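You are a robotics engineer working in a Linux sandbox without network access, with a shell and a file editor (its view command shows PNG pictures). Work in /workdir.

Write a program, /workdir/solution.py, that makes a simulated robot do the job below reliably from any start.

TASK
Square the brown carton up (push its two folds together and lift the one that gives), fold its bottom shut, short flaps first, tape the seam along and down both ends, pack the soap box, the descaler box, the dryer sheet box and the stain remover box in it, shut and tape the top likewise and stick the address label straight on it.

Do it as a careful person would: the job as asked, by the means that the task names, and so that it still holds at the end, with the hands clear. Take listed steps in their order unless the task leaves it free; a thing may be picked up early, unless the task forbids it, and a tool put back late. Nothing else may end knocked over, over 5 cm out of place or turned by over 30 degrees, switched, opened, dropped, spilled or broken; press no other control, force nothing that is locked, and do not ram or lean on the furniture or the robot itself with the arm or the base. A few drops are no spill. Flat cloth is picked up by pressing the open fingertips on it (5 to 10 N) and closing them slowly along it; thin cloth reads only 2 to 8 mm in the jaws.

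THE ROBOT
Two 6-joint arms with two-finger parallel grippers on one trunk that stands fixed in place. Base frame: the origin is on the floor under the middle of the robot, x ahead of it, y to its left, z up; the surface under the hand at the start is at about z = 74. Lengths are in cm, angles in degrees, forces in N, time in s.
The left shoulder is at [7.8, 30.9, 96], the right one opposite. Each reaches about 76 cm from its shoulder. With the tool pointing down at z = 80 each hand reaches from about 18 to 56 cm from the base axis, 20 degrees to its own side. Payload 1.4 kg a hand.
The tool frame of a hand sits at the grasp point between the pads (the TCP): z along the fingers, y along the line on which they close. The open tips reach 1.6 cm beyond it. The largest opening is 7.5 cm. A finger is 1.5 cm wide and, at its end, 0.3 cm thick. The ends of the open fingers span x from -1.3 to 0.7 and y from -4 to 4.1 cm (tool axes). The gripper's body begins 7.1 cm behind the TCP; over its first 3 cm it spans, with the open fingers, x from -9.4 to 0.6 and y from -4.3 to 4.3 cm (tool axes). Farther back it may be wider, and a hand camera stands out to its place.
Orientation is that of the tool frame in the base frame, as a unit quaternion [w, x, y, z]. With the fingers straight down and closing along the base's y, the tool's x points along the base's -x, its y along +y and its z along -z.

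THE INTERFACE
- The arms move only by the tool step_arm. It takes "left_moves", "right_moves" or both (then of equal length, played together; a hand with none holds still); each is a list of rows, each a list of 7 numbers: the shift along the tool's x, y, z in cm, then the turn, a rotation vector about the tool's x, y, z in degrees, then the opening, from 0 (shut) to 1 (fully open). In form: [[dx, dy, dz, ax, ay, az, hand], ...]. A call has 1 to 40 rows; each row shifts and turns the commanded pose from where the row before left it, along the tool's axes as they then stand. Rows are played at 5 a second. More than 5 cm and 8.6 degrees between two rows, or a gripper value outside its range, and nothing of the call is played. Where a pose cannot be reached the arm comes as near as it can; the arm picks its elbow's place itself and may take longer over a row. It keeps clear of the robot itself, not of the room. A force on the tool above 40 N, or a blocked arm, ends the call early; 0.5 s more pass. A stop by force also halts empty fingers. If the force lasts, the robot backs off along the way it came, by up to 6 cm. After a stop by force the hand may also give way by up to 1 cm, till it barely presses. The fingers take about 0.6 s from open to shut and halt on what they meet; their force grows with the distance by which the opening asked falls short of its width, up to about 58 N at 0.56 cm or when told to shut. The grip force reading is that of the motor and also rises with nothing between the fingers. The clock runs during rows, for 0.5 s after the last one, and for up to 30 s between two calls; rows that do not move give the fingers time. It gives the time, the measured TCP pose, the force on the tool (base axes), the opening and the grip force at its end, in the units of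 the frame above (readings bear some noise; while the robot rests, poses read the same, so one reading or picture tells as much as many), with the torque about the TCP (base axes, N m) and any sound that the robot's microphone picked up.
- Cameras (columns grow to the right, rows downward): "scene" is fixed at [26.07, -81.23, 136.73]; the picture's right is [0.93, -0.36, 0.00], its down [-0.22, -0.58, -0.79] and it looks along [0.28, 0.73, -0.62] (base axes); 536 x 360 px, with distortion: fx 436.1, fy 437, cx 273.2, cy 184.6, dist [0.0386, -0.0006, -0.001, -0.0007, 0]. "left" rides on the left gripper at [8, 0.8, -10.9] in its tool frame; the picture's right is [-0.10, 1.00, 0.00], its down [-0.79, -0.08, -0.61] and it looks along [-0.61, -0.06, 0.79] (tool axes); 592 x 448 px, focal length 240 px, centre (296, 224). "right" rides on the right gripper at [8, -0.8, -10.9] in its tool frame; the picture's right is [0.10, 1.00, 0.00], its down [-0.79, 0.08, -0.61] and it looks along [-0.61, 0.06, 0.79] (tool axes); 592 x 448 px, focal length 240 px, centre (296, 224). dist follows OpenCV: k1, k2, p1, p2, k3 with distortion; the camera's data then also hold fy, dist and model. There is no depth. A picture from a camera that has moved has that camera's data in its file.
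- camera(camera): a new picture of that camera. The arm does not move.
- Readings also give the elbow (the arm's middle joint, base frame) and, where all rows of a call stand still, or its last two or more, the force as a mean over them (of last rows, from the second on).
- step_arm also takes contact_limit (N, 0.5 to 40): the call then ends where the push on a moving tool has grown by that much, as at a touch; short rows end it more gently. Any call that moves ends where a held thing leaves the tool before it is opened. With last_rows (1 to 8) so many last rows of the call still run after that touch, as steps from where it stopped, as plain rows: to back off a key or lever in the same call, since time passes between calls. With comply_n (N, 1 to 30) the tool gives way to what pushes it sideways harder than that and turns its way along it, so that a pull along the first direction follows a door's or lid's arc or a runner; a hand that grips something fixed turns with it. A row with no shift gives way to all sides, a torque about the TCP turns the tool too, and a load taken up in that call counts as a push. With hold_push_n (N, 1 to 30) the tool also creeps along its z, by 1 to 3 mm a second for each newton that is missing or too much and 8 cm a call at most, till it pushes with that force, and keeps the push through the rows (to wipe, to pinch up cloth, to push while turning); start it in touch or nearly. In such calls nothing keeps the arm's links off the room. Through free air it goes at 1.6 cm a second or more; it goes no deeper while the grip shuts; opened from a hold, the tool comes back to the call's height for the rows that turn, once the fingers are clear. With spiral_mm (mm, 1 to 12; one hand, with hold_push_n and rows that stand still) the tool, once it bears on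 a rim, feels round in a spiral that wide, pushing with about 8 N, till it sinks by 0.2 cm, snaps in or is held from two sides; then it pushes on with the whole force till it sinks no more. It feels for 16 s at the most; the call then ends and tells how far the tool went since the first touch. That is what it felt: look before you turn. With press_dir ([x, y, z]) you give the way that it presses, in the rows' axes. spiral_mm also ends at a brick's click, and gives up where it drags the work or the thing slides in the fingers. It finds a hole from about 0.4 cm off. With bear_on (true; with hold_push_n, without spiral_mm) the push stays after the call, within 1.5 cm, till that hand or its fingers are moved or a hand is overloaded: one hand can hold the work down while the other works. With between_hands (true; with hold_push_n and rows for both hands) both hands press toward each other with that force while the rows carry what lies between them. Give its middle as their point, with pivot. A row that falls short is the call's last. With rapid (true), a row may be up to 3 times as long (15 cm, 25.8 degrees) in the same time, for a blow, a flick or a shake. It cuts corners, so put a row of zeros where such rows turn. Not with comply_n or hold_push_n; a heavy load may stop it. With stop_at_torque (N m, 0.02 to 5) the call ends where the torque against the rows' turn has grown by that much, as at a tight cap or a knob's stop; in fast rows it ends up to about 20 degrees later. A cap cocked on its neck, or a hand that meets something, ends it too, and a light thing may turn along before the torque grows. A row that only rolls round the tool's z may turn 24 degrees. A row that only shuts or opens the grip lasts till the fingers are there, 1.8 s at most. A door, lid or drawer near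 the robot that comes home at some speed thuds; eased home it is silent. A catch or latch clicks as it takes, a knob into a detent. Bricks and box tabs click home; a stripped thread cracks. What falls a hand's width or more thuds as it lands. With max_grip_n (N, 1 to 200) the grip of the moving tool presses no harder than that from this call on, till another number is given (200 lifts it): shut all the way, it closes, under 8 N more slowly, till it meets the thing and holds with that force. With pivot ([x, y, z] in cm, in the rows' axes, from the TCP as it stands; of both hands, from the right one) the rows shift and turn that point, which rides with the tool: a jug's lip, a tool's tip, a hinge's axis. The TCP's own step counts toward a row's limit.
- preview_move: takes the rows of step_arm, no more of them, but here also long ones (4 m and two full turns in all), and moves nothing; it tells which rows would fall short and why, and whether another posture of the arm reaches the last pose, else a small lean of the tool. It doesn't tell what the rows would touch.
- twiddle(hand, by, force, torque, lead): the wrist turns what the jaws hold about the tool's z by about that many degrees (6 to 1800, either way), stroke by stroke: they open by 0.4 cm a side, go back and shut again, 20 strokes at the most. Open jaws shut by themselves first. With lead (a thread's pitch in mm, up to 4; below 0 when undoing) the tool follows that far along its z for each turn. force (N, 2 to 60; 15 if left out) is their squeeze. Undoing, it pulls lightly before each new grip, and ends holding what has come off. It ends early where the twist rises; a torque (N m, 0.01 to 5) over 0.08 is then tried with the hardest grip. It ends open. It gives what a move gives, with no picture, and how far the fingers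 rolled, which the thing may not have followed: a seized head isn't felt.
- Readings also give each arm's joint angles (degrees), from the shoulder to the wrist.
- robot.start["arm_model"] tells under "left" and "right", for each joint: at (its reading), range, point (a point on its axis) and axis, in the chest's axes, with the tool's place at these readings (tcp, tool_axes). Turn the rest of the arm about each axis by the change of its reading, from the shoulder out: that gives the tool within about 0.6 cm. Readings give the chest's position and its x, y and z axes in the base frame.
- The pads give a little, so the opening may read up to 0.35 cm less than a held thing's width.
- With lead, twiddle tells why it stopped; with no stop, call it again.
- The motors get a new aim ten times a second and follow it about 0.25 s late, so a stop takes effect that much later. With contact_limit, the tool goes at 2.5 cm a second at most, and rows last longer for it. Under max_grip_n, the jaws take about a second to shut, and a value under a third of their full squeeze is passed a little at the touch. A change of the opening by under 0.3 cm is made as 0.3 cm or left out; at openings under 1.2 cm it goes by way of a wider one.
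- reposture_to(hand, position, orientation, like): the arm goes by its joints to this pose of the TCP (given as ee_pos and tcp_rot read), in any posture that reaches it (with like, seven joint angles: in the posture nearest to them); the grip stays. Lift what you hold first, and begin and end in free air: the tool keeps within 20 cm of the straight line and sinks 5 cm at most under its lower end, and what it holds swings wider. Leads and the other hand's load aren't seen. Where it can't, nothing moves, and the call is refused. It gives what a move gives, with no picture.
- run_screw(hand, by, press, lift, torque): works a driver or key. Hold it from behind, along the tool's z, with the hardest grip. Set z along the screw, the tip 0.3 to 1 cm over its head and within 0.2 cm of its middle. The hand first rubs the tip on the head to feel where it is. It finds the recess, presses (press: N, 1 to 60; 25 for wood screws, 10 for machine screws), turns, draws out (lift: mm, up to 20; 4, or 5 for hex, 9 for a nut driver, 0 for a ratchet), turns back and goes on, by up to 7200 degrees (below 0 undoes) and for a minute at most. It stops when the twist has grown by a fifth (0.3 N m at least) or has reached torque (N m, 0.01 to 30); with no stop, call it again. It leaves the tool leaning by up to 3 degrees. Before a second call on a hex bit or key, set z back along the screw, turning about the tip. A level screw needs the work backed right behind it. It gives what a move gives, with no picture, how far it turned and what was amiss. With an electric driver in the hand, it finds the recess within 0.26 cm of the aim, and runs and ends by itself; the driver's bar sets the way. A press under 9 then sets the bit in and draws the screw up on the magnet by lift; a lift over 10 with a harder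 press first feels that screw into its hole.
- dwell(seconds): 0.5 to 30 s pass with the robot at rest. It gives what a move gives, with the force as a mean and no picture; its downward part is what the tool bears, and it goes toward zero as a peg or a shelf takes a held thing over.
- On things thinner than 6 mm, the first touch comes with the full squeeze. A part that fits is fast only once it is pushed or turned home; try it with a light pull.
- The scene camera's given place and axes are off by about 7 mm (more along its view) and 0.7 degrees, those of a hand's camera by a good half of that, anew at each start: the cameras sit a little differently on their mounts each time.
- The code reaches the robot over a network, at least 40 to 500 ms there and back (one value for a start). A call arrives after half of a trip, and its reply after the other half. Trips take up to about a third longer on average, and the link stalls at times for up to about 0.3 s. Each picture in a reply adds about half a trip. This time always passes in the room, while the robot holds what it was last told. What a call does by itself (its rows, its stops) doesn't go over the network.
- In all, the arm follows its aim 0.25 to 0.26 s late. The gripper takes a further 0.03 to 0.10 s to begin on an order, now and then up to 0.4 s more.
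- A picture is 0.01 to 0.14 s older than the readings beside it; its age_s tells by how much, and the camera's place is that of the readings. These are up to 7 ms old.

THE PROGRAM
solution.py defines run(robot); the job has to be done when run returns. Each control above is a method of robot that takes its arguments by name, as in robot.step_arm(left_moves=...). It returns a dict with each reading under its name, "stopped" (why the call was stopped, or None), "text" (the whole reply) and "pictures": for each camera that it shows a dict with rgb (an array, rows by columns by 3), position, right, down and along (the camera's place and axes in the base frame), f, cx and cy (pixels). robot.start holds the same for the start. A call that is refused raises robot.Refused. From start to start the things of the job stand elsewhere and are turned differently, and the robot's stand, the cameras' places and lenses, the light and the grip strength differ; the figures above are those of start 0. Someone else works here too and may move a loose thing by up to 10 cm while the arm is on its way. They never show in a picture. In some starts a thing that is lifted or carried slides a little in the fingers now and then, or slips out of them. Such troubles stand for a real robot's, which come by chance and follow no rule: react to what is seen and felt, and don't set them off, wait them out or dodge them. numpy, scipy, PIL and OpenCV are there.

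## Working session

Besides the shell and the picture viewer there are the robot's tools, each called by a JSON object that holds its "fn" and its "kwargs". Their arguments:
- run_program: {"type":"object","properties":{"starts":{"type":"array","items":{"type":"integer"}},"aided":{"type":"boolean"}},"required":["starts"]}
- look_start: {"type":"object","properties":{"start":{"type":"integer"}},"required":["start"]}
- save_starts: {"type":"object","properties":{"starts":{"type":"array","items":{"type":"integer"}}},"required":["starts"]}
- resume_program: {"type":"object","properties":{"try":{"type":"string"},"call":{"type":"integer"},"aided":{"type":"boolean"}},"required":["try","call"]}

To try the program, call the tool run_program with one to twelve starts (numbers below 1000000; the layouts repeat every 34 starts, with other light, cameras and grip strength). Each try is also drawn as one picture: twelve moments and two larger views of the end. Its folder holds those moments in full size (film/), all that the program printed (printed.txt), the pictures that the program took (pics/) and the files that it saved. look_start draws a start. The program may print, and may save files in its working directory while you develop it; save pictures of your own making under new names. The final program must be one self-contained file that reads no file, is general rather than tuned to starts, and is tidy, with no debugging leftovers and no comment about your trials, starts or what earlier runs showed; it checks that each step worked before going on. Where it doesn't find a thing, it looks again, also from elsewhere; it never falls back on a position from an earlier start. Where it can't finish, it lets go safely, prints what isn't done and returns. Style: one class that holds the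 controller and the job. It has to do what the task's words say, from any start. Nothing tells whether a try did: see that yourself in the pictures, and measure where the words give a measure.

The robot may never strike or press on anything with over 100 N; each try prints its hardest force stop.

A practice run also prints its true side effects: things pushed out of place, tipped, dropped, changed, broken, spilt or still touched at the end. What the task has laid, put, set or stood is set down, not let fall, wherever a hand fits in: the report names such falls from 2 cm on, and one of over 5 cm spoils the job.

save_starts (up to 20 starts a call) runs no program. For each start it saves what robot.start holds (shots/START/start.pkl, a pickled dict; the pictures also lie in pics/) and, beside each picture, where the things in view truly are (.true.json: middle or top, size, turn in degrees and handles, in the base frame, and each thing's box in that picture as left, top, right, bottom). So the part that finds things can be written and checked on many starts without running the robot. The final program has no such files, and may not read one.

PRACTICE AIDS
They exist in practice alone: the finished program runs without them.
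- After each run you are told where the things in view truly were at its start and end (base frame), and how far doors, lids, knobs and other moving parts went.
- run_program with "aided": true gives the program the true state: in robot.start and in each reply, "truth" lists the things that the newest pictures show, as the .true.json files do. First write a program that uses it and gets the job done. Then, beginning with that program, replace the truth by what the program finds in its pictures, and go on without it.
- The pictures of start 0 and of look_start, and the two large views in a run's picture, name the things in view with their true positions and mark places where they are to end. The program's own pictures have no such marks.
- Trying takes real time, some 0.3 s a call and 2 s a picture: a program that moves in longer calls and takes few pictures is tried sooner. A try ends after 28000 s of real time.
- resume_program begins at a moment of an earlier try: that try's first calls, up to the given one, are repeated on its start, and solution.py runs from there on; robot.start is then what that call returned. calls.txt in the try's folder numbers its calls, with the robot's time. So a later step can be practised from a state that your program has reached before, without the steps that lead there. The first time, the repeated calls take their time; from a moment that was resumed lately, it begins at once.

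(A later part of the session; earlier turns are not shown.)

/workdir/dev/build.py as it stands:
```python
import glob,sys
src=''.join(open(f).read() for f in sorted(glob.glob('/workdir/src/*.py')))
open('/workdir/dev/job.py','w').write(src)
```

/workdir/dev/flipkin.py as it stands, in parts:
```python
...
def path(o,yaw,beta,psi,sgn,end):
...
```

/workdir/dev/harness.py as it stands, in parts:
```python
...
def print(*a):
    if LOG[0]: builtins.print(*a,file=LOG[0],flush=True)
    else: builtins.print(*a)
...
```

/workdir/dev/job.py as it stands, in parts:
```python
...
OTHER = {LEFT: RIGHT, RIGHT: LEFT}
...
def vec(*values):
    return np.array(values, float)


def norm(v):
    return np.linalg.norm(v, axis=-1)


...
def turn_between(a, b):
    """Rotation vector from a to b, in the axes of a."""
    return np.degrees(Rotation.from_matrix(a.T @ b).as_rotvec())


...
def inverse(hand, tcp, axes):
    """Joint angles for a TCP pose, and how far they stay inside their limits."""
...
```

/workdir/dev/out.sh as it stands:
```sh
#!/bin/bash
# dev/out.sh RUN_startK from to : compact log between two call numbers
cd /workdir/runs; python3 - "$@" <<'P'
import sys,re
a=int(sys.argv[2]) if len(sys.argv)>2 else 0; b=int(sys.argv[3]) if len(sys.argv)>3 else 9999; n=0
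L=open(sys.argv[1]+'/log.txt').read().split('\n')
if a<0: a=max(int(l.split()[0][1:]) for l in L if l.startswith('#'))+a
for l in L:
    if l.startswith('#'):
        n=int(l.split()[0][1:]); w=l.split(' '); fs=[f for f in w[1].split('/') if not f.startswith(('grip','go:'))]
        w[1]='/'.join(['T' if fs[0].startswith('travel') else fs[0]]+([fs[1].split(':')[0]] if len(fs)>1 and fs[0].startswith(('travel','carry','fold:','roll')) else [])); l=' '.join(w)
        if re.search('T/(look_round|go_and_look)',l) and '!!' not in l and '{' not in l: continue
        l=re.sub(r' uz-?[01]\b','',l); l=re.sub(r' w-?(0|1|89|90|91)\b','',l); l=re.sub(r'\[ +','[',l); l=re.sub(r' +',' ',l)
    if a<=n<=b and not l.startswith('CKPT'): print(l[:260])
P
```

```bash
cd /workdir; dev/out.sh 074_start8 0 70 | grep -v "^#.*T/" | cut -c1-200; for s in 3 16 22 7 0; do echo "-- $s"; grep -A22 "== square_up" runs/074_start$s/log.txt | grep -E "span|table|stopped" | cut -c1-60 | tr '\n' ';'; grep -c "saw folds" runs/074_start$s/log.txt; done
```

```text
== survey
   cart[-0.2  0.2 -0.3] gun[ 0.  -0.3  0. ] labe[-0.2 -0.3 -0. ] soap[-0.2 -0.6 -0.7] desc[ 0.1 -0.6 -0.6] drye[ 0.1 -0.5  0.8] stai[ 0.1 -0.5 -0.5] edge 30 back 75 left 45
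   spot [ 42. -21.] gun [ 58.6 -44.5  22. ] flat [ 46.2 -15.3  74.6] 118 offsets [-0.  -1.2  0.9 -3.8  2.1 -0.8 -0.3  1.3 -1.6  2.7  1.5 -1.1]
== clear_space
== square_up
   saw folds True [ 0.  -0.6 -0.4] q0.91 offsets [-0.2 -0.7  0.8 -3.8  2.  -0.9 -0.6  1.  -1.5  2.6  1.4 -1.3]
#16 open_tube:926 L[36.2 0.6 74.3] e3.6 F7 g0.00 R[55. -34.5 74.5] e2.7 F7 g1.39 C[46.4 -15.6 74.6] y118 sk88 
       table left 0.08 lag 2.52
       table right -0.24 lag 2.45
#17 open_tube:929 L[37.4 -1.3 74.6] e4.3 F9 g0.00 R[54.4 -33.2 74.8] e7.1 F11 g1.39 C[46.5 -15.7 74.6] y118 sk88 
       span 35.2
#18 open_tube:940 L[36.8 -0.9 74.4] e16.6 F6 g0.00 R[54.7 -33.5 74.9] e16.8 F3 g1.42 C[46.4 -15.6 74.6] y119 sk88 {'stopped': 'stopped in row 15 (right hand): the arm was blocked (hand on something ou
       span 36.2
#19 open_tube:940 L[36.4 -0.7 74.4] e16.8 F1 g0.00 R[54.9 -32.7 76.3] e16.5 F1 g1.42 C[45.9 -15.3 74.6] y119 sk88 {'stopped': 'stopped in row 20 (left hand): the force on the tool passed its limit at 
       span 36.1
#20 open_tube:940 L[41.6 -6.6 80. ] e1.4 F2 g0.00 R[46.4 -23.3 83.2] e1.3 F2 g1.42 C[46.6 -16.5 74.6] y119 sk88 
       span 17.1
#21 leave_folds:964 L[41.4 -6.1 84.2] e4.0 F1 g0.00 R[46.3 -23.6 87.1] e4.3 F1 g1.42 C[46.6 -16.5 74.6] y119 sk88 !!right margin -4 [-7.5 56.6 46.6 92.2 -47.2 -30. ] {'right hand out of reach, approac
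   chose need open_tube right cost 4.8 base [4.6]
   saw folds True [ 0.1 -0.8 -1. ] q0.90 offsets [-0.2 -0.6  0.7 -3.7  2.1 -0.8 -0.7  0.8 -1.5  2.8  1.3 -1.3]
#37 open_tube:926 L[36.4 -1. 74.2] e4.0 F7 g0.00 R[54.2 -34.3 74.7] e3.1 F11 g0.93 C[46.7 -16.5 74.8] y119 uz2 sk88 
       table left 0.04 lag 2.56
       table right 0.18 lag 2.59
#38 open_tube:929 L[36.7 -1.6 74.4] e5.4 F20 g0.00 R[53.1 -31.8 74.7] e5.2 F10 g0.96 C[46.2 -15.5 74.8] y119 uz2 sk88 
       span 33.7
#39 open_tube:940 L[36.4 -1.2 74.4] e16.7 F2 g0.00 R[55. -31.6 75. ] e18.2 F3 g0.90 C[46.5 -15.3 74.8] y123 uz2 sk88 {'stopped': 'stopped in row 16 (right hand): the arm was blocked (hand on something
       span 34.9
#40 open_tube:940 L[35.9 -0.7 74.4] e17.2 F2 g0.00 R[53.9 -31.4 76.6] e17.4 F1 g0.90 C[46.1 -15.9 74.7] y121 sk88 {'stopped': 'stopped in row 22 (left hand): the force on the tool passed its limit at 
       span 34.9
#41 open_tube:940 L[41.1 -6.8 79.8] e1.0 F1 g0.00 R[44.7 -21.4 83. ] e1.7 F1 g0.90 C[46.1 -15.9 74.6] y121 sk88 
       span 14.9
#42 leave_folds:964 L[40.8 -6.3 85. ] e2.9 F2 g0.00 R[44.5 -21.6 87.6] e3.6 F2 g0.90 C[46.1 -15.9 74.6] y121 sk88 !!right margin -3 [-1.5 53.1 49.1 91.2 -37.5 -27.2] {'right hand out of reach, approac
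   saw folds True [ 0.  -0.7 -0.5] q0.87 offsets [-0.2 -0.5  0.5 -3.6  2.1 -0.7 -0.8  0.8 -1.4  2.8  1.3 -1.3]
#58 open_tube:926 L[36.4 -0.3 74.2] e4.2 F8 g0.00 R[55.2 -33.3 74.6] e3.1 F13 g1.86 C[46.1 -15.9 74.7] y122 uz2 sk88 
       table left 0.01 lag 2.53
       table right -0.27 lag 2.46
#59 open_tube:929 L[37.9 -2.3 74.9] e3.7 F10 g0.00 R[54.8 -32.1 74.8] e6.4 F16 g1.97 C[46.7 -16.9 74.7] y122 uz2 sk88 
       span 33.1
#60 leave_folds:964 L[37.6 -1.7 82.6] e0.5 F1 g0.00 R[53.6 -32.3 80.5] e2.9 F4 g1.91 C[45.9 -15.8 74.6] y120 sk88 
-- 3
       table left 0.12 lag 1.81;       table right 0.00 lag 1.43;       span 35.0;       span 33.9;       span 33.8;       span 33.4;1
-- 16
       table left -0.44 lag 2.33;       table right 0.07 lag 0.95;       span 35.2;       span 34.2;       span 34.0;       span 33.5;1
-- 22
       table left 0.06 lag 3.18;       table right 0.03 lag 2.40;       span 35.2;       span 33.8;       span 33.7;       span 33.5;1
-- 7
       table left -0.30 lag 1.82;       table right -0.05 lag 1.29;       span 35.5;       span 34.5;       span 34.4;       span 34.2;1
-- 0
       table left -0.34 lag 3.55;       table right 0.11 lag 2.66;       span 35.2;#55 open_tube:940/square_up:890 L[ 50.5 -10.   74.6] e13.1 F;       span 35.8;#56 open_tube:940/square_up:890 L[50.1 -9.9 74.6] e13.1 F3 g;       span 35.7;       span 18.5;2
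```

```bash
cd /workdir; cat > tmp/lag.py <<'E'
import sys,pickle,glob,re; sys.path.insert(0,'/workdir/dev')
from job import *
np.set_printoptions(precision=0,suppress=True,linewidth=200)
def load(f):
    with open(f,'rb') as o:
        while True:
            try: yield pickle.load(o)
            except EOFError: return
for d in sorted(glob.glob('runs/07[1-4]_start*')):
    try: L=list(load(d+'/log.pkl'))
    except Exception as e: continue
    for i,rec in enumerate(L):
        n,cmd,r=rec[0],rec[1],rec[-1]
        for h in OTHER:
            w,x,y,z=r[h+'_tcp_rot']; R=Rotation.from_quat([x,y,z,w]).as_matrix(); p=vec(*r[h+'_ee_pos'])
            st=r['stopped'] or ''
            e=norm(cmd[h][0]-p)
            if (e>8.5 and not st and 'out of reach' not in r['text']) or (h in st and 'blocked' in st):
                lag=inverse(h,*cmd[h][:2])[0]-inverse(h,p,R)[0]
                print(d[5:],n,h[0],'e%.1f'%e,'rot%.0f'%norm(turn_between(R,cmd[h][1])),lag,'F%.0f'%norm(vec(*r[h+'_force'])),re.findall(r'row \d+',st),'blocked' if 'blocked' in st else '')
E
python tmp/lag.py | head -70
```

```text
071_start16 17 l e12.1 rot22 [-8.  2.  1.  4. 19. -5.] F23 [] 
071_start16 17 r e8.6 rot22 [  4.  -0.  -1.  -6. -21.   6.] F25 [] 
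071_start16 18 l e12.1 rot22 [-8.  2.  1.  4. 19. -5.] F23 [] 
071_start3 17 l e9.6 rot21 [-6.  1. -2. -9. 19. -4.] F23 [] 
071_start3 17 r e10.4 rot23 [  7.   1.   1.   3. -22.   6.] F24 [] 
071_start3 18 l e9.6 rot21 [-6.  1. -2. -9. 19. -4.] F22 [] 
071_start3 18 r e10.0 rot22 [  6.   1.   1.   2. -21.   6.] F24 [] 
072_start1 69 l e11.0 rot20 [ -7.  -1.   1. -14.  14.  -5.] F24 [] 
072_start1 69 r e11.7 rot30 [  5.   2.   3.  15. -20.   6.] F24 [] 
072_start1 89 l e10.7 rot20 [ -7.   0.  -2. -12.  14.  -4.] F23 [] 
072_start1 89 r e11.4 rot29 [  5.   2.   3.  15. -20.   5.] F24 [] 
072_start1 128 l e10.5 rot19 [ -7.   1.  -1. -10.  15.  -5.] F23 [] 
072_start1 128 r e10.7 rot28 [  5.   2.   3.  12. -20.   6.] F24 [] 
072_start22 59 l e10.9 rot21 [ -7.   0.  -2. -13.  13.  -4.] F23 [] 
072_start22 59 r e13.0 rot27 [  8.   1.   2.  12. -21.   6.] F25 [] 
072_start7 40 l e11.2 rot24 [ -5.  -1.  -3. -15.  14.  -5.] F22 [] 
072_start7 40 r e11.1 rot28 [  5.   2.   3.  13. -21.   6.] F23 [] 
072_start7 60 l e11.0 rot24 [ -5.  -0.  -3. -15.  16.  -5.] F24 [] 
072_start7 60 r e11.0 rot28 [  5.   1.   3.  12. -22.   6.] F24 [] 
072_start7 61 l e11.0 rot24 [ -5.  -0.  -3. -15.  16.  -5.] F24 [] 
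072_start7 61 r e10.7 rot27 [  5.   1.   3.  11. -21.   6.] F24 [] 
073_start16 29 l e12.2 rot22 [-9.  2.  2.  2. 18. -5.] F26 [] 
073_start16 29 r e8.8 rot23 [  4.  -1.  -1.  -6. -22.   6.] F26 [] 
073_start16 30 l e12.2 rot22 [-9.  2.  2.  2. 18. -5.] F24 [] 
073_start16 30 r e8.5 rot22 [  4.  -1.  -1.  -6. -21.   6.] F24 [] 
073_start16 149 l e10.6 rot18 [-0.  6.  4.  9.  1. -1.] F16 [] 
073_start16 153 l e10.6 rot18 [-0.  6.  4.  9.  1. -1.] F15 [] 
073_start16 154 l e10.6 rot18 [-0.  6.  4.  9.  1. -1.] F16 [] 
073_start16 155 l e10.6 rot18 [-0.  6.  4.  9.  1. -1.] F16 [] 
073_start16 156 l e10.6 rot18 [-0.  6.  4.  9.  1. -1.] F16 [] 
073_start16 157 l e10.6 rot18 [-0.  6.  4.  9.  1. -1.] F15 [] 
073_start16 158 l e10.6 rot18 [-0.  6.  4.  9.  1. -1.] F15 [] 
073_start16 159 l e10.6 rot18 [-0.  6.  3.  9.  1. -1.] F16 [] 
073_start16 160 l e10.6 rot18 [-0.  6.  4.  9.  1. -1.] F16 [] 
073_start16 161 l e10.6 rot18 [-0.  6.  3.  9.  1. -1.] F16 [] 
073_start16 162 l e10.6 rot18 [-0.  6.  4.  9.  1. -0.] F16 [] 
073_start22 39 l e11.3 rot21 [ -7.   0.  -3. -15.  12.  -5.] F25 [] 
073_start22 39 r e14.7 rot32 [  8.   2.   3.  15. -22.   6.] F26 [] 
073_start22 40 l e11.3 rot21 [ -7.   0.  -3. -15.  12.  -5.] F25 [] 
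073_start22 40 r e14.6 rot32 [  8.   2.   2.  16. -21.   6.] F26 [] 
073_start3 18 l e9.7 rot21 [ -6.   0.  -2. -10.  17.  -5.] F24 [] 
073_start3 18 r e10.9 rot25 [  6.   1.   1.   4. -24.   6.] F25 [] 
073_start3 19 l e9.7 rot21 [ -6.   0.  -2. -10.  17.  -5.] F24 [] 
073_start3 19 r e10.6 rot24 [  7.   1.   1.   4. -23.   6.] F24 [] 
073_start7 49 l e10.1 rot22 [ -5.  -0.  -3. -14.  13.  -5.] F25 [] 
073_start7 49 r e11.7 rot30 [  5.   2.   3.  14. -22.   6.] F25 [] 
073_start7 50 l e10.1 rot22 [ -5.  -0.  -3. -14.  13.  -5.] F24 [] 
073_start7 50 r e11.3 rot28 [  6.   1.   3.  12. -22.   6.] F24 [] 
073_start7 176 l e10.5 rot18 [-0.  6.  4.  8.  1. -0.] F15 [] 
073_start7 180 l e10.6 rot18 [-0.  6.  4.  8.  1. -0.] F15 [] 
073_start7 181 l e10.6 rot18 [-0.  6.  4.  8.  1. -0.] F15 [] 
073_start7 182 l e10.6 rot18 [-0.  6.  4.  8.  1. -0.] F15 [] 
073_start7 183 l e10.6 rot18 [-0.  6.  4.  8.  1. -0.] F15 [] 
073_start7 184 l e10.6 rot18 [-0.  6.  4.  8.  1. -0.] F15 [] 
073_start7 185 l e10.6 rot18 [-0.  6.  4.  8.  1. -0.] F15 [] 
073_start7 186 l e10.6 rot18 [-0.  6.  4.  8.  1. -0.] F14 [] 
073_start7 187 l e10.6 rot18 [-0.  6.  4.  8.  1. -0.] F15 [] 
073_start7 188 l e10.6 rot18 [-0.  6.  4.  8.  1. -0.] F14 [] 
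073_start7 189 l e10.6 rot18 [-0.  6.  4.  8.  1. -0.] F15 [] 
073_start7 190 l e10.6 rot18 [-0.  6.  4.  8.  1. -0.] F14 [] 
073_start7 191 l e10.6 rot18 [-0.  6.  4.  8.  1. -0.] F14 [] 
073_start8 36 r e16.0 rot38 [  8.   3.   3.  19. -25.   7.] F2 ['row 14'] blocked
073_start8 37 l e15.2 rot31 [ -3.  -1.  -7. -22.   9.  -4.] F29 [] 
073_start8 37 r e13.9 rot32 [  7.   2.   4.  16. -19.   7.] F26 [] 
073_start8 177 l e10.8 rot19 [-1.  7.  3. 10.  1.  0.] F14 [] 
073_start8 181 l e10.8 rot19 [-1.  7.  3. 10.  1.  0.] F13 [] 
073_start8 182 l e10.8 rot19 [-1.  7.  3. 10.  1.  0.] F15 [] 
073_start8 183 l e10.8 rot19 [-1.  7.  3. 10.  1.  0.] F15 [] 
073_start8 184 l e10.8 rot19 [-1.  7.  3. 10.  1.  0.] F14 [] 
073_start8 185 l e10.8 rot19 [-1.  7.  3. 10.  1.  0.] F14 [] 
```

```bash
cd /workdir; sed -i "s#runs/07\[1-4\]_start\*#runs/0[5-7]*_start*#" tmp/lag.py; python tmp/lag.py 2>&1| grep blocked | head -30; dev/out.sh 074_start0 52 58 | cut -c1-330; grep -h "blocked" runs/074_start0/log.txt | cut -c100-400
```

```text
054_start3 127 l e16.8 rot31 [-0.  7.  4. 19.  2. -1.] F2 ['row 26'] blocked
073_start8 36 r e16.0 rot38 [  8.   3.   3.  19. -25.   7.] F2 ['row 14'] blocked
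074_start0 55 r e16.3 rot37 [  8.   3.   3.  18. -25.   6.] F3 ['row 13'] blocked
074_start0 56 r e16.2 rot37 [  8.   2.   4.  18. -23.   9.] F1 ['row 22'] blocked
074_start16 238 r e17.9 rot43 [ -7.  -4.  -9. -18.  22.   5.] F4 ['row 15'] blocked
074_start8 18 r e16.8 rot41 [  8.   3.   4.  24. -21.   6.] F3 ['row 15'] blocked
074_start8 39 r e18.2 rot42 [  8.   3.   4.  26. -20.   9.] F3 ['row 16'] blocked
074_start8 78 r e16.9 rot41 [  9.   3.   2.  27. -16.   8.] F3 ['row 15'] blocked
074_start8 79 r e16.4 rot40 [  8.   2.   4.  24. -18.   9.] F4 ['row 22'] blocked
074_start8 99 r e16.8 rot42 [  9.   3.   3.  26. -17.   9.] F2 ['row 16'] blocked
#53 open_tube:926 L[51.6 -7.7 74. ] e4.3 F6 g0.00 R[51.6 -48.3 74.8] e2.8 F7 g1.42 C[52.2 -27.4 74.6] y90 sk88 
       table left -0.34 lag 3.55
       table right 0.11 lag 2.66
#54 open_tube:929 L[50.4 -10.2 74.5] e3.4 F11 g0.00 R[51.7 -46.3 74.7] e6.6 F11 g1.39 C[52.2 -27.9 74.6] y91 sk88 
       span 35.2
#55 open_tube:940 L[50.5 -10. 74.6] e13.1 F1 g0.00 R[51.8 -46.7 74.8] e16.3 F3 g1.44 C[51.5 -27.9 74.7] y89 sk88 {'stopped': 'stopped in row 13 (right hand): the arm was blocked; the commanded pose is now the measured one', 'stopped in row 13 (right hand)': 't
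       span 35.8
#56 open_tube:940 L[50.1 -9.9 74.6] e13.1 F3 g0.00 R[52.6 -46.4 77. ] e16.2 F1 g1.46 C[50.9 -27.8 74.7] y88 sk88 {'stopped': 'stopped in row 22 (right hand): the arm was blocked; the commanded pose is now the measured one', 'stopped in row 22 (right hand)': 't
       span 35.7
#57 open_tube:940 L[48.7 -17. 77. ] e1.3 F2 g0.00 R[49.2 -34.6 83.8] e1.5 F1 g1.46 C[46.9 -32.7 74.6] y80 sk88 
       span 18.5
#58 leave_folds:964 L[48.3 -16.7 80.9] e4.2 F2 g0.00 R[48.9 -34.9 88.1] e3.9 F1 g1.46 C[46.9 -32.7 74.6] y80 sk88 !!right margin -7 [-22.4 61.7 33.9 95.5 -42.9 -22.8] {'right hand out of reach, approached as far as the arm can': 'row 4 (row 4: joint 4 at its e
1.44 C[ 51.5 -27.9  74.7] y89 uz1 w0 sk88  {'stopped': 'stopped in row 13 (right hand): the arm was blocked; the commanded pose is now the measured one', 'stopped in row 13 (right hand)': 'the arm was blocked; the commanded pose is now the mea
6 C[ 50.9 -27.8  74.7] y88 uz1 w0 sk88  {'stopped': 'stopped in row 22 (right hand): the arm was blocked; the commanded pose is now the measured one', 'stopped in row 22 (right hand)': 'the arm was blocked; the commanded pose is now the mea
```

```bash
cd /workdir; for r in 074_start3 074_start16 074_start22 074_start7 074_start0 073_start8 073_start22 072_start1; do echo "-- $r"; grep -E "open_tube:9(29|40)|open_tube:[0-9]+.* R\[.*e(9|1[0-9])" runs/$r/log.txt | tail -4 | sed -E 's/\/square_up:[0-9]+//; s/ +/ /g; s/\[ /[/g' | cut -c1-150; done
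```

```text
-- 074_start3
#17 open_tube:929 L[41.3 8.5 74.4] e3.0 F9 g0.00 R[41.8 -27.4 74.6] e4.1 F11 g1.34 C[42.4 -9.2 74.6] y90 uz1 w-0 sk88 
#18 open_tube:940 L[41.2 8. 74.6] e9.7 F24 g0.00 R[41.5 -26.8 74.8] e10.9 F25 g1.19 C[42.3 -9.2 74.7] y89 uz0 w-0 sk87 
#19 open_tube:940 L[41.2 8. 74.6] e9.7 F24 g0.00 R[41.4 -26.5 77.2] e10.6 F25 g1.20 C[42.3 -9.1 75.8] y89 uz1 w-0 sk78 
#20 open_tube:940 L[41.3 8.4 74.4] e4.7 F13 g0.00 R[41.4 -25. 82. ] e5.5 F15 g1.33 C[42.2 -8.1 78.4] y89 uz1 w-0 sk58 
-- 074_start16
#31 open_tube:929 L[48.8 2.7 74.4] e5.2 F13 g0.00 R[32.6 -29.6 74.5] e2.6 F9 g1.36 C[41.3 -13.1 74.6] y62 uz1 w-0 sk88 
#32 open_tube:940 L[48.4 2.2 74.6] e12.2 F21 g0.00 R[32.9 -29.2 74.8] e8.9 F25 g1.24 C[41.4 -13. 74.7] y62 uz1 w0 sk87 
#33 open_tube:940 L[48.5 2.2 74.6] e12.2 F24 g0.00 R[33.1 -29. 77.2] e8.5 F23 g1.26 C[41.5 -12.9 75.9] y63 uz1 w0 sk78 
#34 open_tube:940 L[48.8 2.6 74.4] e6.6 F14 g0.00 R[34.1 -27.3 82.3] e4.1 F16 g1.34 C[42. -12. 78.4] y63 uz0 w-0 sk57 
-- 074_start22
#44 open_tube:929 L[49.2 -4.7 74.5] e3.5 F10 g0.00 R[51.3 -40.7 74.7] e6.0 F12 g1.44 C[50.2 -22.4 74.6] y93 uz1 w0 sk88 
#45 open_tube:940 L[49.1 -5.2 74.7] e11.4 F24 g0.00 R[51.2 -39.9 74.9] e14.5 F27 g1.26 C[50.1 -22.3 74.6] y92 uz1 w0 sk88 
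#46 open_tube:940 L[49.1 -5.2 74.7] e11.4 F23 g0.00 R[51. -39.7 77. ] e14.3 F25 g1.26 C[50.1 -22.2 75.6] y92 uz1 w0 sk80 
#47 open_tube:940 L[49.2 -4.8 74.5] e5.3 F13 g0.00 R[50.9 -38.2 82.2] e7.7 F15 g1.37 C[50. -21.2 78.4] y92 uz1 w0 sk57 
-- 074_start7
#53 open_tube:929 L[36.1 -1.6 74.4] e3.1 F10 g0.00 R[36.2 -38. 74.7] e4.7 F13 g1.38 C[37.4 -19.1 74.6] y90 uz1 w-0 sk88 
#54 open_tube:940 L[36.1 -2. 74.5] e10.1 F26 g0.00 R[35.8 -37.4 74.8] e11.8 F26 g1.23 C[37.4 -19.1 74.7] y90 uz0 w0 sk87 
#55 open_tube:940 L[36.1 -2. 74.5] e10.1 F25 g0.00 R[35.8 -37.3 77.1] e11.5 F25 g1.26 C[37.3 -19. 75.8] y90 uz1 w0 sk79 
#56 open_tube:940 L[36.1 -1.6 74.3] e4.8 F15 g0.00 R[35.8 -35.7 81.8] e6.0 F14 g1.35 C[37.2 -18. 78.2] y89 uz0 w0 sk59 
-- 074_start0
#75 open_tube:929 L[46.3 -14.4 74.5] e4.6 F15 g0.00 R[40.6 -49.7 74.6] e4.9 F15 g0.86 C[47. -32.4 74.6] y79 uz0 w-0 sk88 
#76 open_tube:940 L[46. -14.9 74.8] e12.6 F28 g0.00 R[41.6 -48.9 74.8] e13.6 F28 g0.74 C[47.3 -32.3 74.6] y80 uz1 w-0 sk87 
#77 open_tube:940 L[46. -14.9 74.8] e12.6 F27 g0.00 R[41.5 -48.7 77.1] e13.3 F28 g0.76 C[47.3 -32.2 75.8] y80 uz1 w-0 sk78 
#78 open_tube:940 L[46.4 -14.5 74.6] e6.1 F16 g0.00 R[41.5 -47.3 82.2] e7.0 F18 g0.86 C[47.4 -31.3 78.3] y79 uz1 w-0 sk58 
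-- 073_start8
#36 open_tube:876 L[37. 5. 74.3] e15.7 F1 g0.00 R[51.9 -29. 74.7] e16.0 F2 g0.90 C[44.3 -11.2 74.6] y114 uz1 w-0 sk88 {'stopped': 'stopped in row 14 (
#37 open_tube:876 L[37.1 4.3 74.5] e15.2 F29 g0.00 R[50.6 -27.2 77.2] e13.9 F26 g0.70 C[43.6 -10.6 75.8] y114 uz0 w-0 sk78 
-- 073_start22
#39 open_tube:876 L[48.9 -5.9 74.8] e11.3 F25 g0.00 R[51.3 -40.6 74.8] e14.7 F26 g1.26 C[50.1 -23. 74.6] y93 uz1 w0 sk88 
#40 open_tube:876 L[48.9 -5.9 74.8] e11.3 F25 g0.00 R[51.1 -40.4 76.7] e14.6 F26 g1.26 C[50.1 -22.9 75.5] y92 uz1 w-0 sk81 
-- 072_start1
#69 open_tube:875 L[40.3 -13.7 74.6] e11.0 F24 g0.00 R[31.2 -47.6 75.1] e11.7 F24 g0.82 C[37.5 -29.9 74.9] y75 uz1 w0 sk86 
#89 open_tube:875 L[40. -12.7 74.6] e10.7 F23 g0.00 R[30.5 -46.9 75.2] e11.4 F24 g1.68 C[37. -28.9 74.8] y75 uz0 w-0 sk86 
#128 open_tube:875 L[40.3 -10.2 74.6] e10.5 F23 g0.00 R[29.8 -43.8 75.4] e10.7 F24 g1.25 C[36.7 -26.1 75. ] y73 uz1 w0 sk85 
```

```bash
cd /workdir; cat dev/ed.py; cat src/b_vision.py | sed -n 1,190p
```

```text
"""tiny edit helper: with Edit('e_job') as e: e.rep(a,b); e.between(a,b,new)"""
class Edit:
    def __init__(s,name): s.f=name if '/' in name else f'/workdir/src/{name}.py'; s.s=open(s.f).read()
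    def __enter__(s): return s
    def rep(s,a,b,n=1):
        assert s.s.count(a)==n or (n==0 and a in s.s),(s.s.count(a),a)
        s.s=s.s.replace(a,b)
    def between(s,a,b,new):
        assert s.s.count(a)==1,(s.s.count(a),a)
        i=s.s.index(a); j=s.s.index(b,i+1); s.s=s.s[:i]+new+s.s[j:]
    def __exit__(s,t,*a):
        if t is None:
            open(s.f,'w').write(s.s); exec(open('/workdir/dev/build.py').read(),{})


# Colours as (hue, its spread, least saturation) of the logarithms of red and of blue over green.
COLOURS = {'carton': (-55, 19, 0.25), 'tape': (-58, 16, 0.75), 'gun': (-8, 17, 0.5), 'table': (145, 30, 0.12),
           'soap box': (-84, 11, 0.35), 'descaler box': (143, 25, 0.42),
           'dryer sheet box': (30, 20, 0.22), 'stain remover box': (-152, 25, 0.25)}
COMPANIONS = {'label': 'feeder', 'gun': 'tape'}  # the colour that goes with a thing's own
DISC = cv2.getStructuringElement(cv2.MORPH_ELLIPSE, (5, 5))
TABLE_TINT = vec(-0.16, 0.11)
CORNERS = vec(*[(x, y, z) for x in (-1, 1) for y in (-1, 1) for z in (-1, 1)])
RING = np.column_stack([cos(np.arange(0, 360, 24)), sin(np.arange(0, 360, 24)), np.zeros(15)])
FINGER = vec((0.6, 0, 1.6), (-1, 0, 1.6), (-1, 0.3, 1.6), (0.6, 0, -7.1), (0.6, 3, -5.8), (0.6, 3, -7.1), (-9, 0, -6.3))
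PALM = vec(-4.4, 0, -10) + CORNERS * vec(5, 4.6, 3.3)


def ramp(value, middle, width):
    return np.clip((value - middle) / width + 0.5, 0, 1)


def project(view, points, nudge=None):
    """Pixels of points; the nudge is how far the camera is turned about its pivot and shifted."""
    nudge = view.nudge if nudge is None else nudge
    local = ((points - view.pivot - nudge[3:]) @ spin(nudge[:3]) + view.pivot - view.position) @ view.axes
    xy = local[..., :2] / np.maximum(local[..., 2:], 0.5)
    return xy * (1 + view.bulge * np.minimum((xy**2).sum(-1, keepdims=True), 1)) * view.focal + view.middle


def sample(image, pixels):
    """The image's values at these pixels, zero outside of it."""
    flat = np.clip(pixels, -9, 2000).reshape(-1, 1, 2).astype(np.float32)
    parts = [cv2.remap(image, flat[i:i + 30000], None, cv2.INTER_LINEAR) for i in range(0, len(flat), 30000)]
    return np.concatenate(parts or [np.zeros(0)]).reshape(pixels.shape[:-1])


def cover(view, solids):
    """Mask of what these convex solids hide."""
    mask = np.zeros(view.light.shape, np.float32)
    for solid in solids:
        hull = cv2.convexHull(project(view, solid).astype(np.float32))
        cv2.fillConvexPoly(mask, np.round(hull * 8).astype(np.int32), 1, shift=3)
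    return mask


def share(view, colour):
    """How much each pixel has of this colour."""
    if colour == 'label':
        return ramp(view.light - view.level, 0.1, 0.3) * (1 - ramp(view.saturation, 0.15, 0.06))
    if colour == 'feeder':
        return 1 - ramp(view.light - view.level, -0.6, 0.3)
    hue, spread, least = COLOURS[colour]
    return ramp(view.saturation, least, 0.35 * least) * (1 - ramp(np.abs(wrap(view.hue - hue)), spread, 8))


def evidence(view, colour):
    """Picture that is 1 on things of this colour, -1 on others and 0 where it cannot be told."""
    if colour not in view.evidence:
        own, coloured = share(view, colour), ramp(view.saturation, 0.27, 0.1)
        other = np.maximum(coloured, share(view, 'table'))
        if colour not in BOXES:
            other = np.maximum(other, ramp(view.light, 4.4, 0.2))
        if colour == 'table':
            own = own * (1 - share(view, 'descaler box')) * (1 - share(view, 'feeder'))
        telling = (own - other * (1 - own)) * ramp(view.light, 2.6, 0.3) if colour in COLOURS else 2 * own - 1
        if colour in BOXES:  # they have white bands and lettering
            telling = (telling + 0.7 * (1 - other) * (1 - own) * ramp(view.light - view.level, -1, 0.3)).astype(np.float32)
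            telling = cv2.morphologyEx(cv2.morphologyEx(telling, cv2.MORPH_CLOSE, DISC), cv2.MORPH_OPEN, DISC)
        view.evidence[colour] = (telling * view.open).astype(np.float32)
    return view.evidence[colour]


def outline(view, solids, spacing=5):
    """Points on the silhouette of convex solids, as weights of their corners, and its outward normals."""
    corners = np.vstack(solids)
    pixels, ahead = project(view, corners), (corners - view.position) @ view.axes[:, 2] > 2
    weights, normals, first = [np.zeros((0, len(corners)))], [np.zeros((0, 2))], 0
    for solid in solids:
        hull = first + cv2.convexHull(pixels[first:first + len(solid)].astype(np.float32), returnPoints=False)[:, 0]
        first += len(solid)
        for a, b in zip(hull, np.roll(hull, -1)):
            edge = pixels[b] - pixels[a]
            if ahead[a] and ahead[b] and norm(edge) > 2:
                count = int(np.clip(norm(edge) / spacing, 1, 30))
                t = (np.arange(count) + 0.5) / count
                weights.append(np.zeros((count, len(corners))))
                weights[-1][:, a], weights[-1][:, b] = 1 - t, t
                normals.append(np.tile(vec(edge[1], -edge[0]) / norm(edge), (count, 1)))
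    weights, normals = np.vstack(weights), np.vstack(normals)
    outside = sample(cover(view, solids), project(view, weights @ corners) + 2.5 * normals) < 0.5
    return weights[outside], normals[outside]


def match_edges(view, colour, solids, reach):
    """For points of the silhouette that are in sight: weights, normals, where the edge was found and how plain it is."""
    weights, normals = outline(view, solids)
    pixels, steps = project(view, weights @ np.vstack(solids)), np.arange(-reach - 3, reach + 3.1, 0.5)
    profiles = sample(evidence(view, colour), pixels[:, None] + normals[:, None] * steps[:, None])
    windows, taper = np.lib.stride_tricks.sliding_window_view(profiles, 13, axis=1), vec(1, 2, 3, 3, 3, 2) / 14
    inside, outside = windows[..., :6] @ taper, -windows[..., :6:-1] @ taper
    plain = np.minimum(inside, outside)
    best = (inside + outside + plain - 0.2 * np.abs(steps[6:-6]) / reach).argmax(1)
    seen = np.abs(profiles[:, 2 * reach - 1:2 * reach + 14]).mean(1) > 0.45
    plain = plain[np.arange(len(best)), best]
    keep = seen | (plain > 0.3)
    return weights[keep], normals[keep], (pixels + normals * steps[6 + best, None])[keep], plain[keep]


def search(view, colour, solids, shifts):
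    """How well the solids, moved by each of the shifts, explain the picture."""
    weights, normals = outline(view, solids, 8)
    if len(weights) < 6:
        return np.zeros(len(shifts))
    points, picture = weights @ np.vstack(solids), cv2.blur(evidence(view, colour), (3, 3))
    pixels = project(view, points + shifts[:, None])
    margin = np.clip(0.9 * view.focal[0] / norm(points.mean(0) - view.position), 2.5, 7) * normals
    inside, outside = sample(picture, pixels - margin), sample(picture, pixels + margin)
    return (inside - 0.7 * outside * np.maximum(inside, 0.3)).mean(1) / 1.7


def locate(views, errors, colour, shape, guesses, leeway, radius):
    """Fit a shape to its outline in several pictures, each of whose cameras may be a little off.

    shape(values) gives convex solids; the first two values are its place, which is sought within the
    radius round each guess. The result has the values, the cameras' nudges and the share of the outline found.
    """
    links, play = np.vstack([view.links for view in views]), np.concatenate([view.play for view in views])
    nudges, spread = links @ errors.mean, links @ errors.spread @ links.T + np.diag(play**2)
    steps = np.linspace(-radius, radius, 2 * min(radius, 8) + 1)
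    shifts = vec(*[(x, y, 0) for x in steps for y in steps])
    near, best = [], None
    for view, nudge, variance in zip(views, nudges.reshape(-1, 6), np.diag(spread).reshape(-1, 6)):
        view.nudge = nudge
        sway = np.radians(np.sqrt(variance[:3].max())) * norm(vec(*guesses[0][:2], TABLE) - view.pivot)
        near.append(norm(shifts[:, None] - shifts) < min(1 + 3 * sway, 7))
    for guess in guesses:
        scores = vec(*[search(view, colour, shape(guess), shifts) for view in views]) - 0.004 * norm(shifts)
        total = sum(np.where(close, np.maximum(score, 0), 0).max(1) + 0.2 * score for score, close in zip(scores, near))
        if best is None or total.max() > best[0]:
            best = (total.max(), guess, total.argmax(), scores)
    _, start, index, scores = best
    own = [np.where(close[index], score, -9).argmax() if score[close[index]].max() > 0.15 else index for score, close in zip(scores, near)]
    count, fitted = len(start), [SimpleNamespace(**vars(view)) for view in views]
    state = prior = np.r_[start[:2] + shifts[index, :2], start[2:], nudges]
    firmness = block_diag(np.diag(1 / vec(*leeway)**2), np.linalg.inv(spread))
    for turn, reach in enumerate((7, 7, 5, 3, 3, 2)):
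        solids = shape(state[:count])
        matches = [match_edges(view, colour, [solid + (shifts[i] - shifts[index]) * (turn == 0) for solid in solids], reach)
                   for view, i in zip(fitted, own)]

        def misfit(values, corners=np.vstack(solids)):
            return np.concatenate([((project(view, weights @ corners, nudge) - found) * normals).sum(1) for view, nudge,
                                   (weights, normals, found, _) in zip(views, values[count:].reshape(-1, 6), matches)])

        trust = np.concatenate([ramp(plain, 0.35, 0.3) / (1 + len(plain) / 25) for *_, plain in matches])
        misses, probes = misfit(state), state + 0.01 * np.eye(len(state))
        slopes = (np.column_stack([misfit(probe, np.vstack(shape(probe[:count]))) for probe in probes[:count]]
                                  + [misfit(probe) for probe in probes[count:]]) - misses[:, None]) / 0.01
        step = 0 * state
        for scale in ((30, 8, 3) if turn == 0 else (reach, reach / 2, reach / 2)):
            weighted = slopes.T * trust / (1 + ((misses + slopes @ step) / scale)**2)
            normal = weighted @ slopes + firmness
            step = np.linalg.solve(normal, firmness @ (prior - state) - weighted @ misses)
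        state = state + step
        for view, nudge in zip(fitted, state[count:].reshape(-1, 6)):
            view.nudge = nudge
    plain, covariance = np.concatenate([plain for *_, plain in matches]), np.linalg.inv(normal)
    return SimpleNamespace(values=state[:count], doubt=np.sqrt(np.diag(covariance))[:count], views=fitted,
                           lesson=(links, play, state[count:], covariance[count:, count:]),
                           found=((plain > 0.25) & (np.abs(misses + slopes @ step) < 1.8)).sum() / (len(plain) + 5))


def block(centre, axes, half):
    return centre + (CORNERS * half) @ axes.T


def lying(size, height=TABLE):
    """Shape of a block on the table, from its place and heading."""
    return lambda values: [block(vec(*values[:2], height + size[2] / 2), rot(Z, values[2]), size / 2)]


def label_shape(values):
    return lying(LABEL, TABLE + LABEL_HEIGHT)(values)


def gun_shape(values):
    """The tape gun's red parts, its handle and the hub of its roll, from the roll's place and the heading."""
    roll, axes = vec(*values[:2], TABLE + GUN_HEIGHT), rot(Z, values[2])
    return [block(roll + axes @ (HANDLE[0] - ROLL), axes, HANDLE[1]), roll + HUB[0] * Z + HUB[1] * RING]
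```

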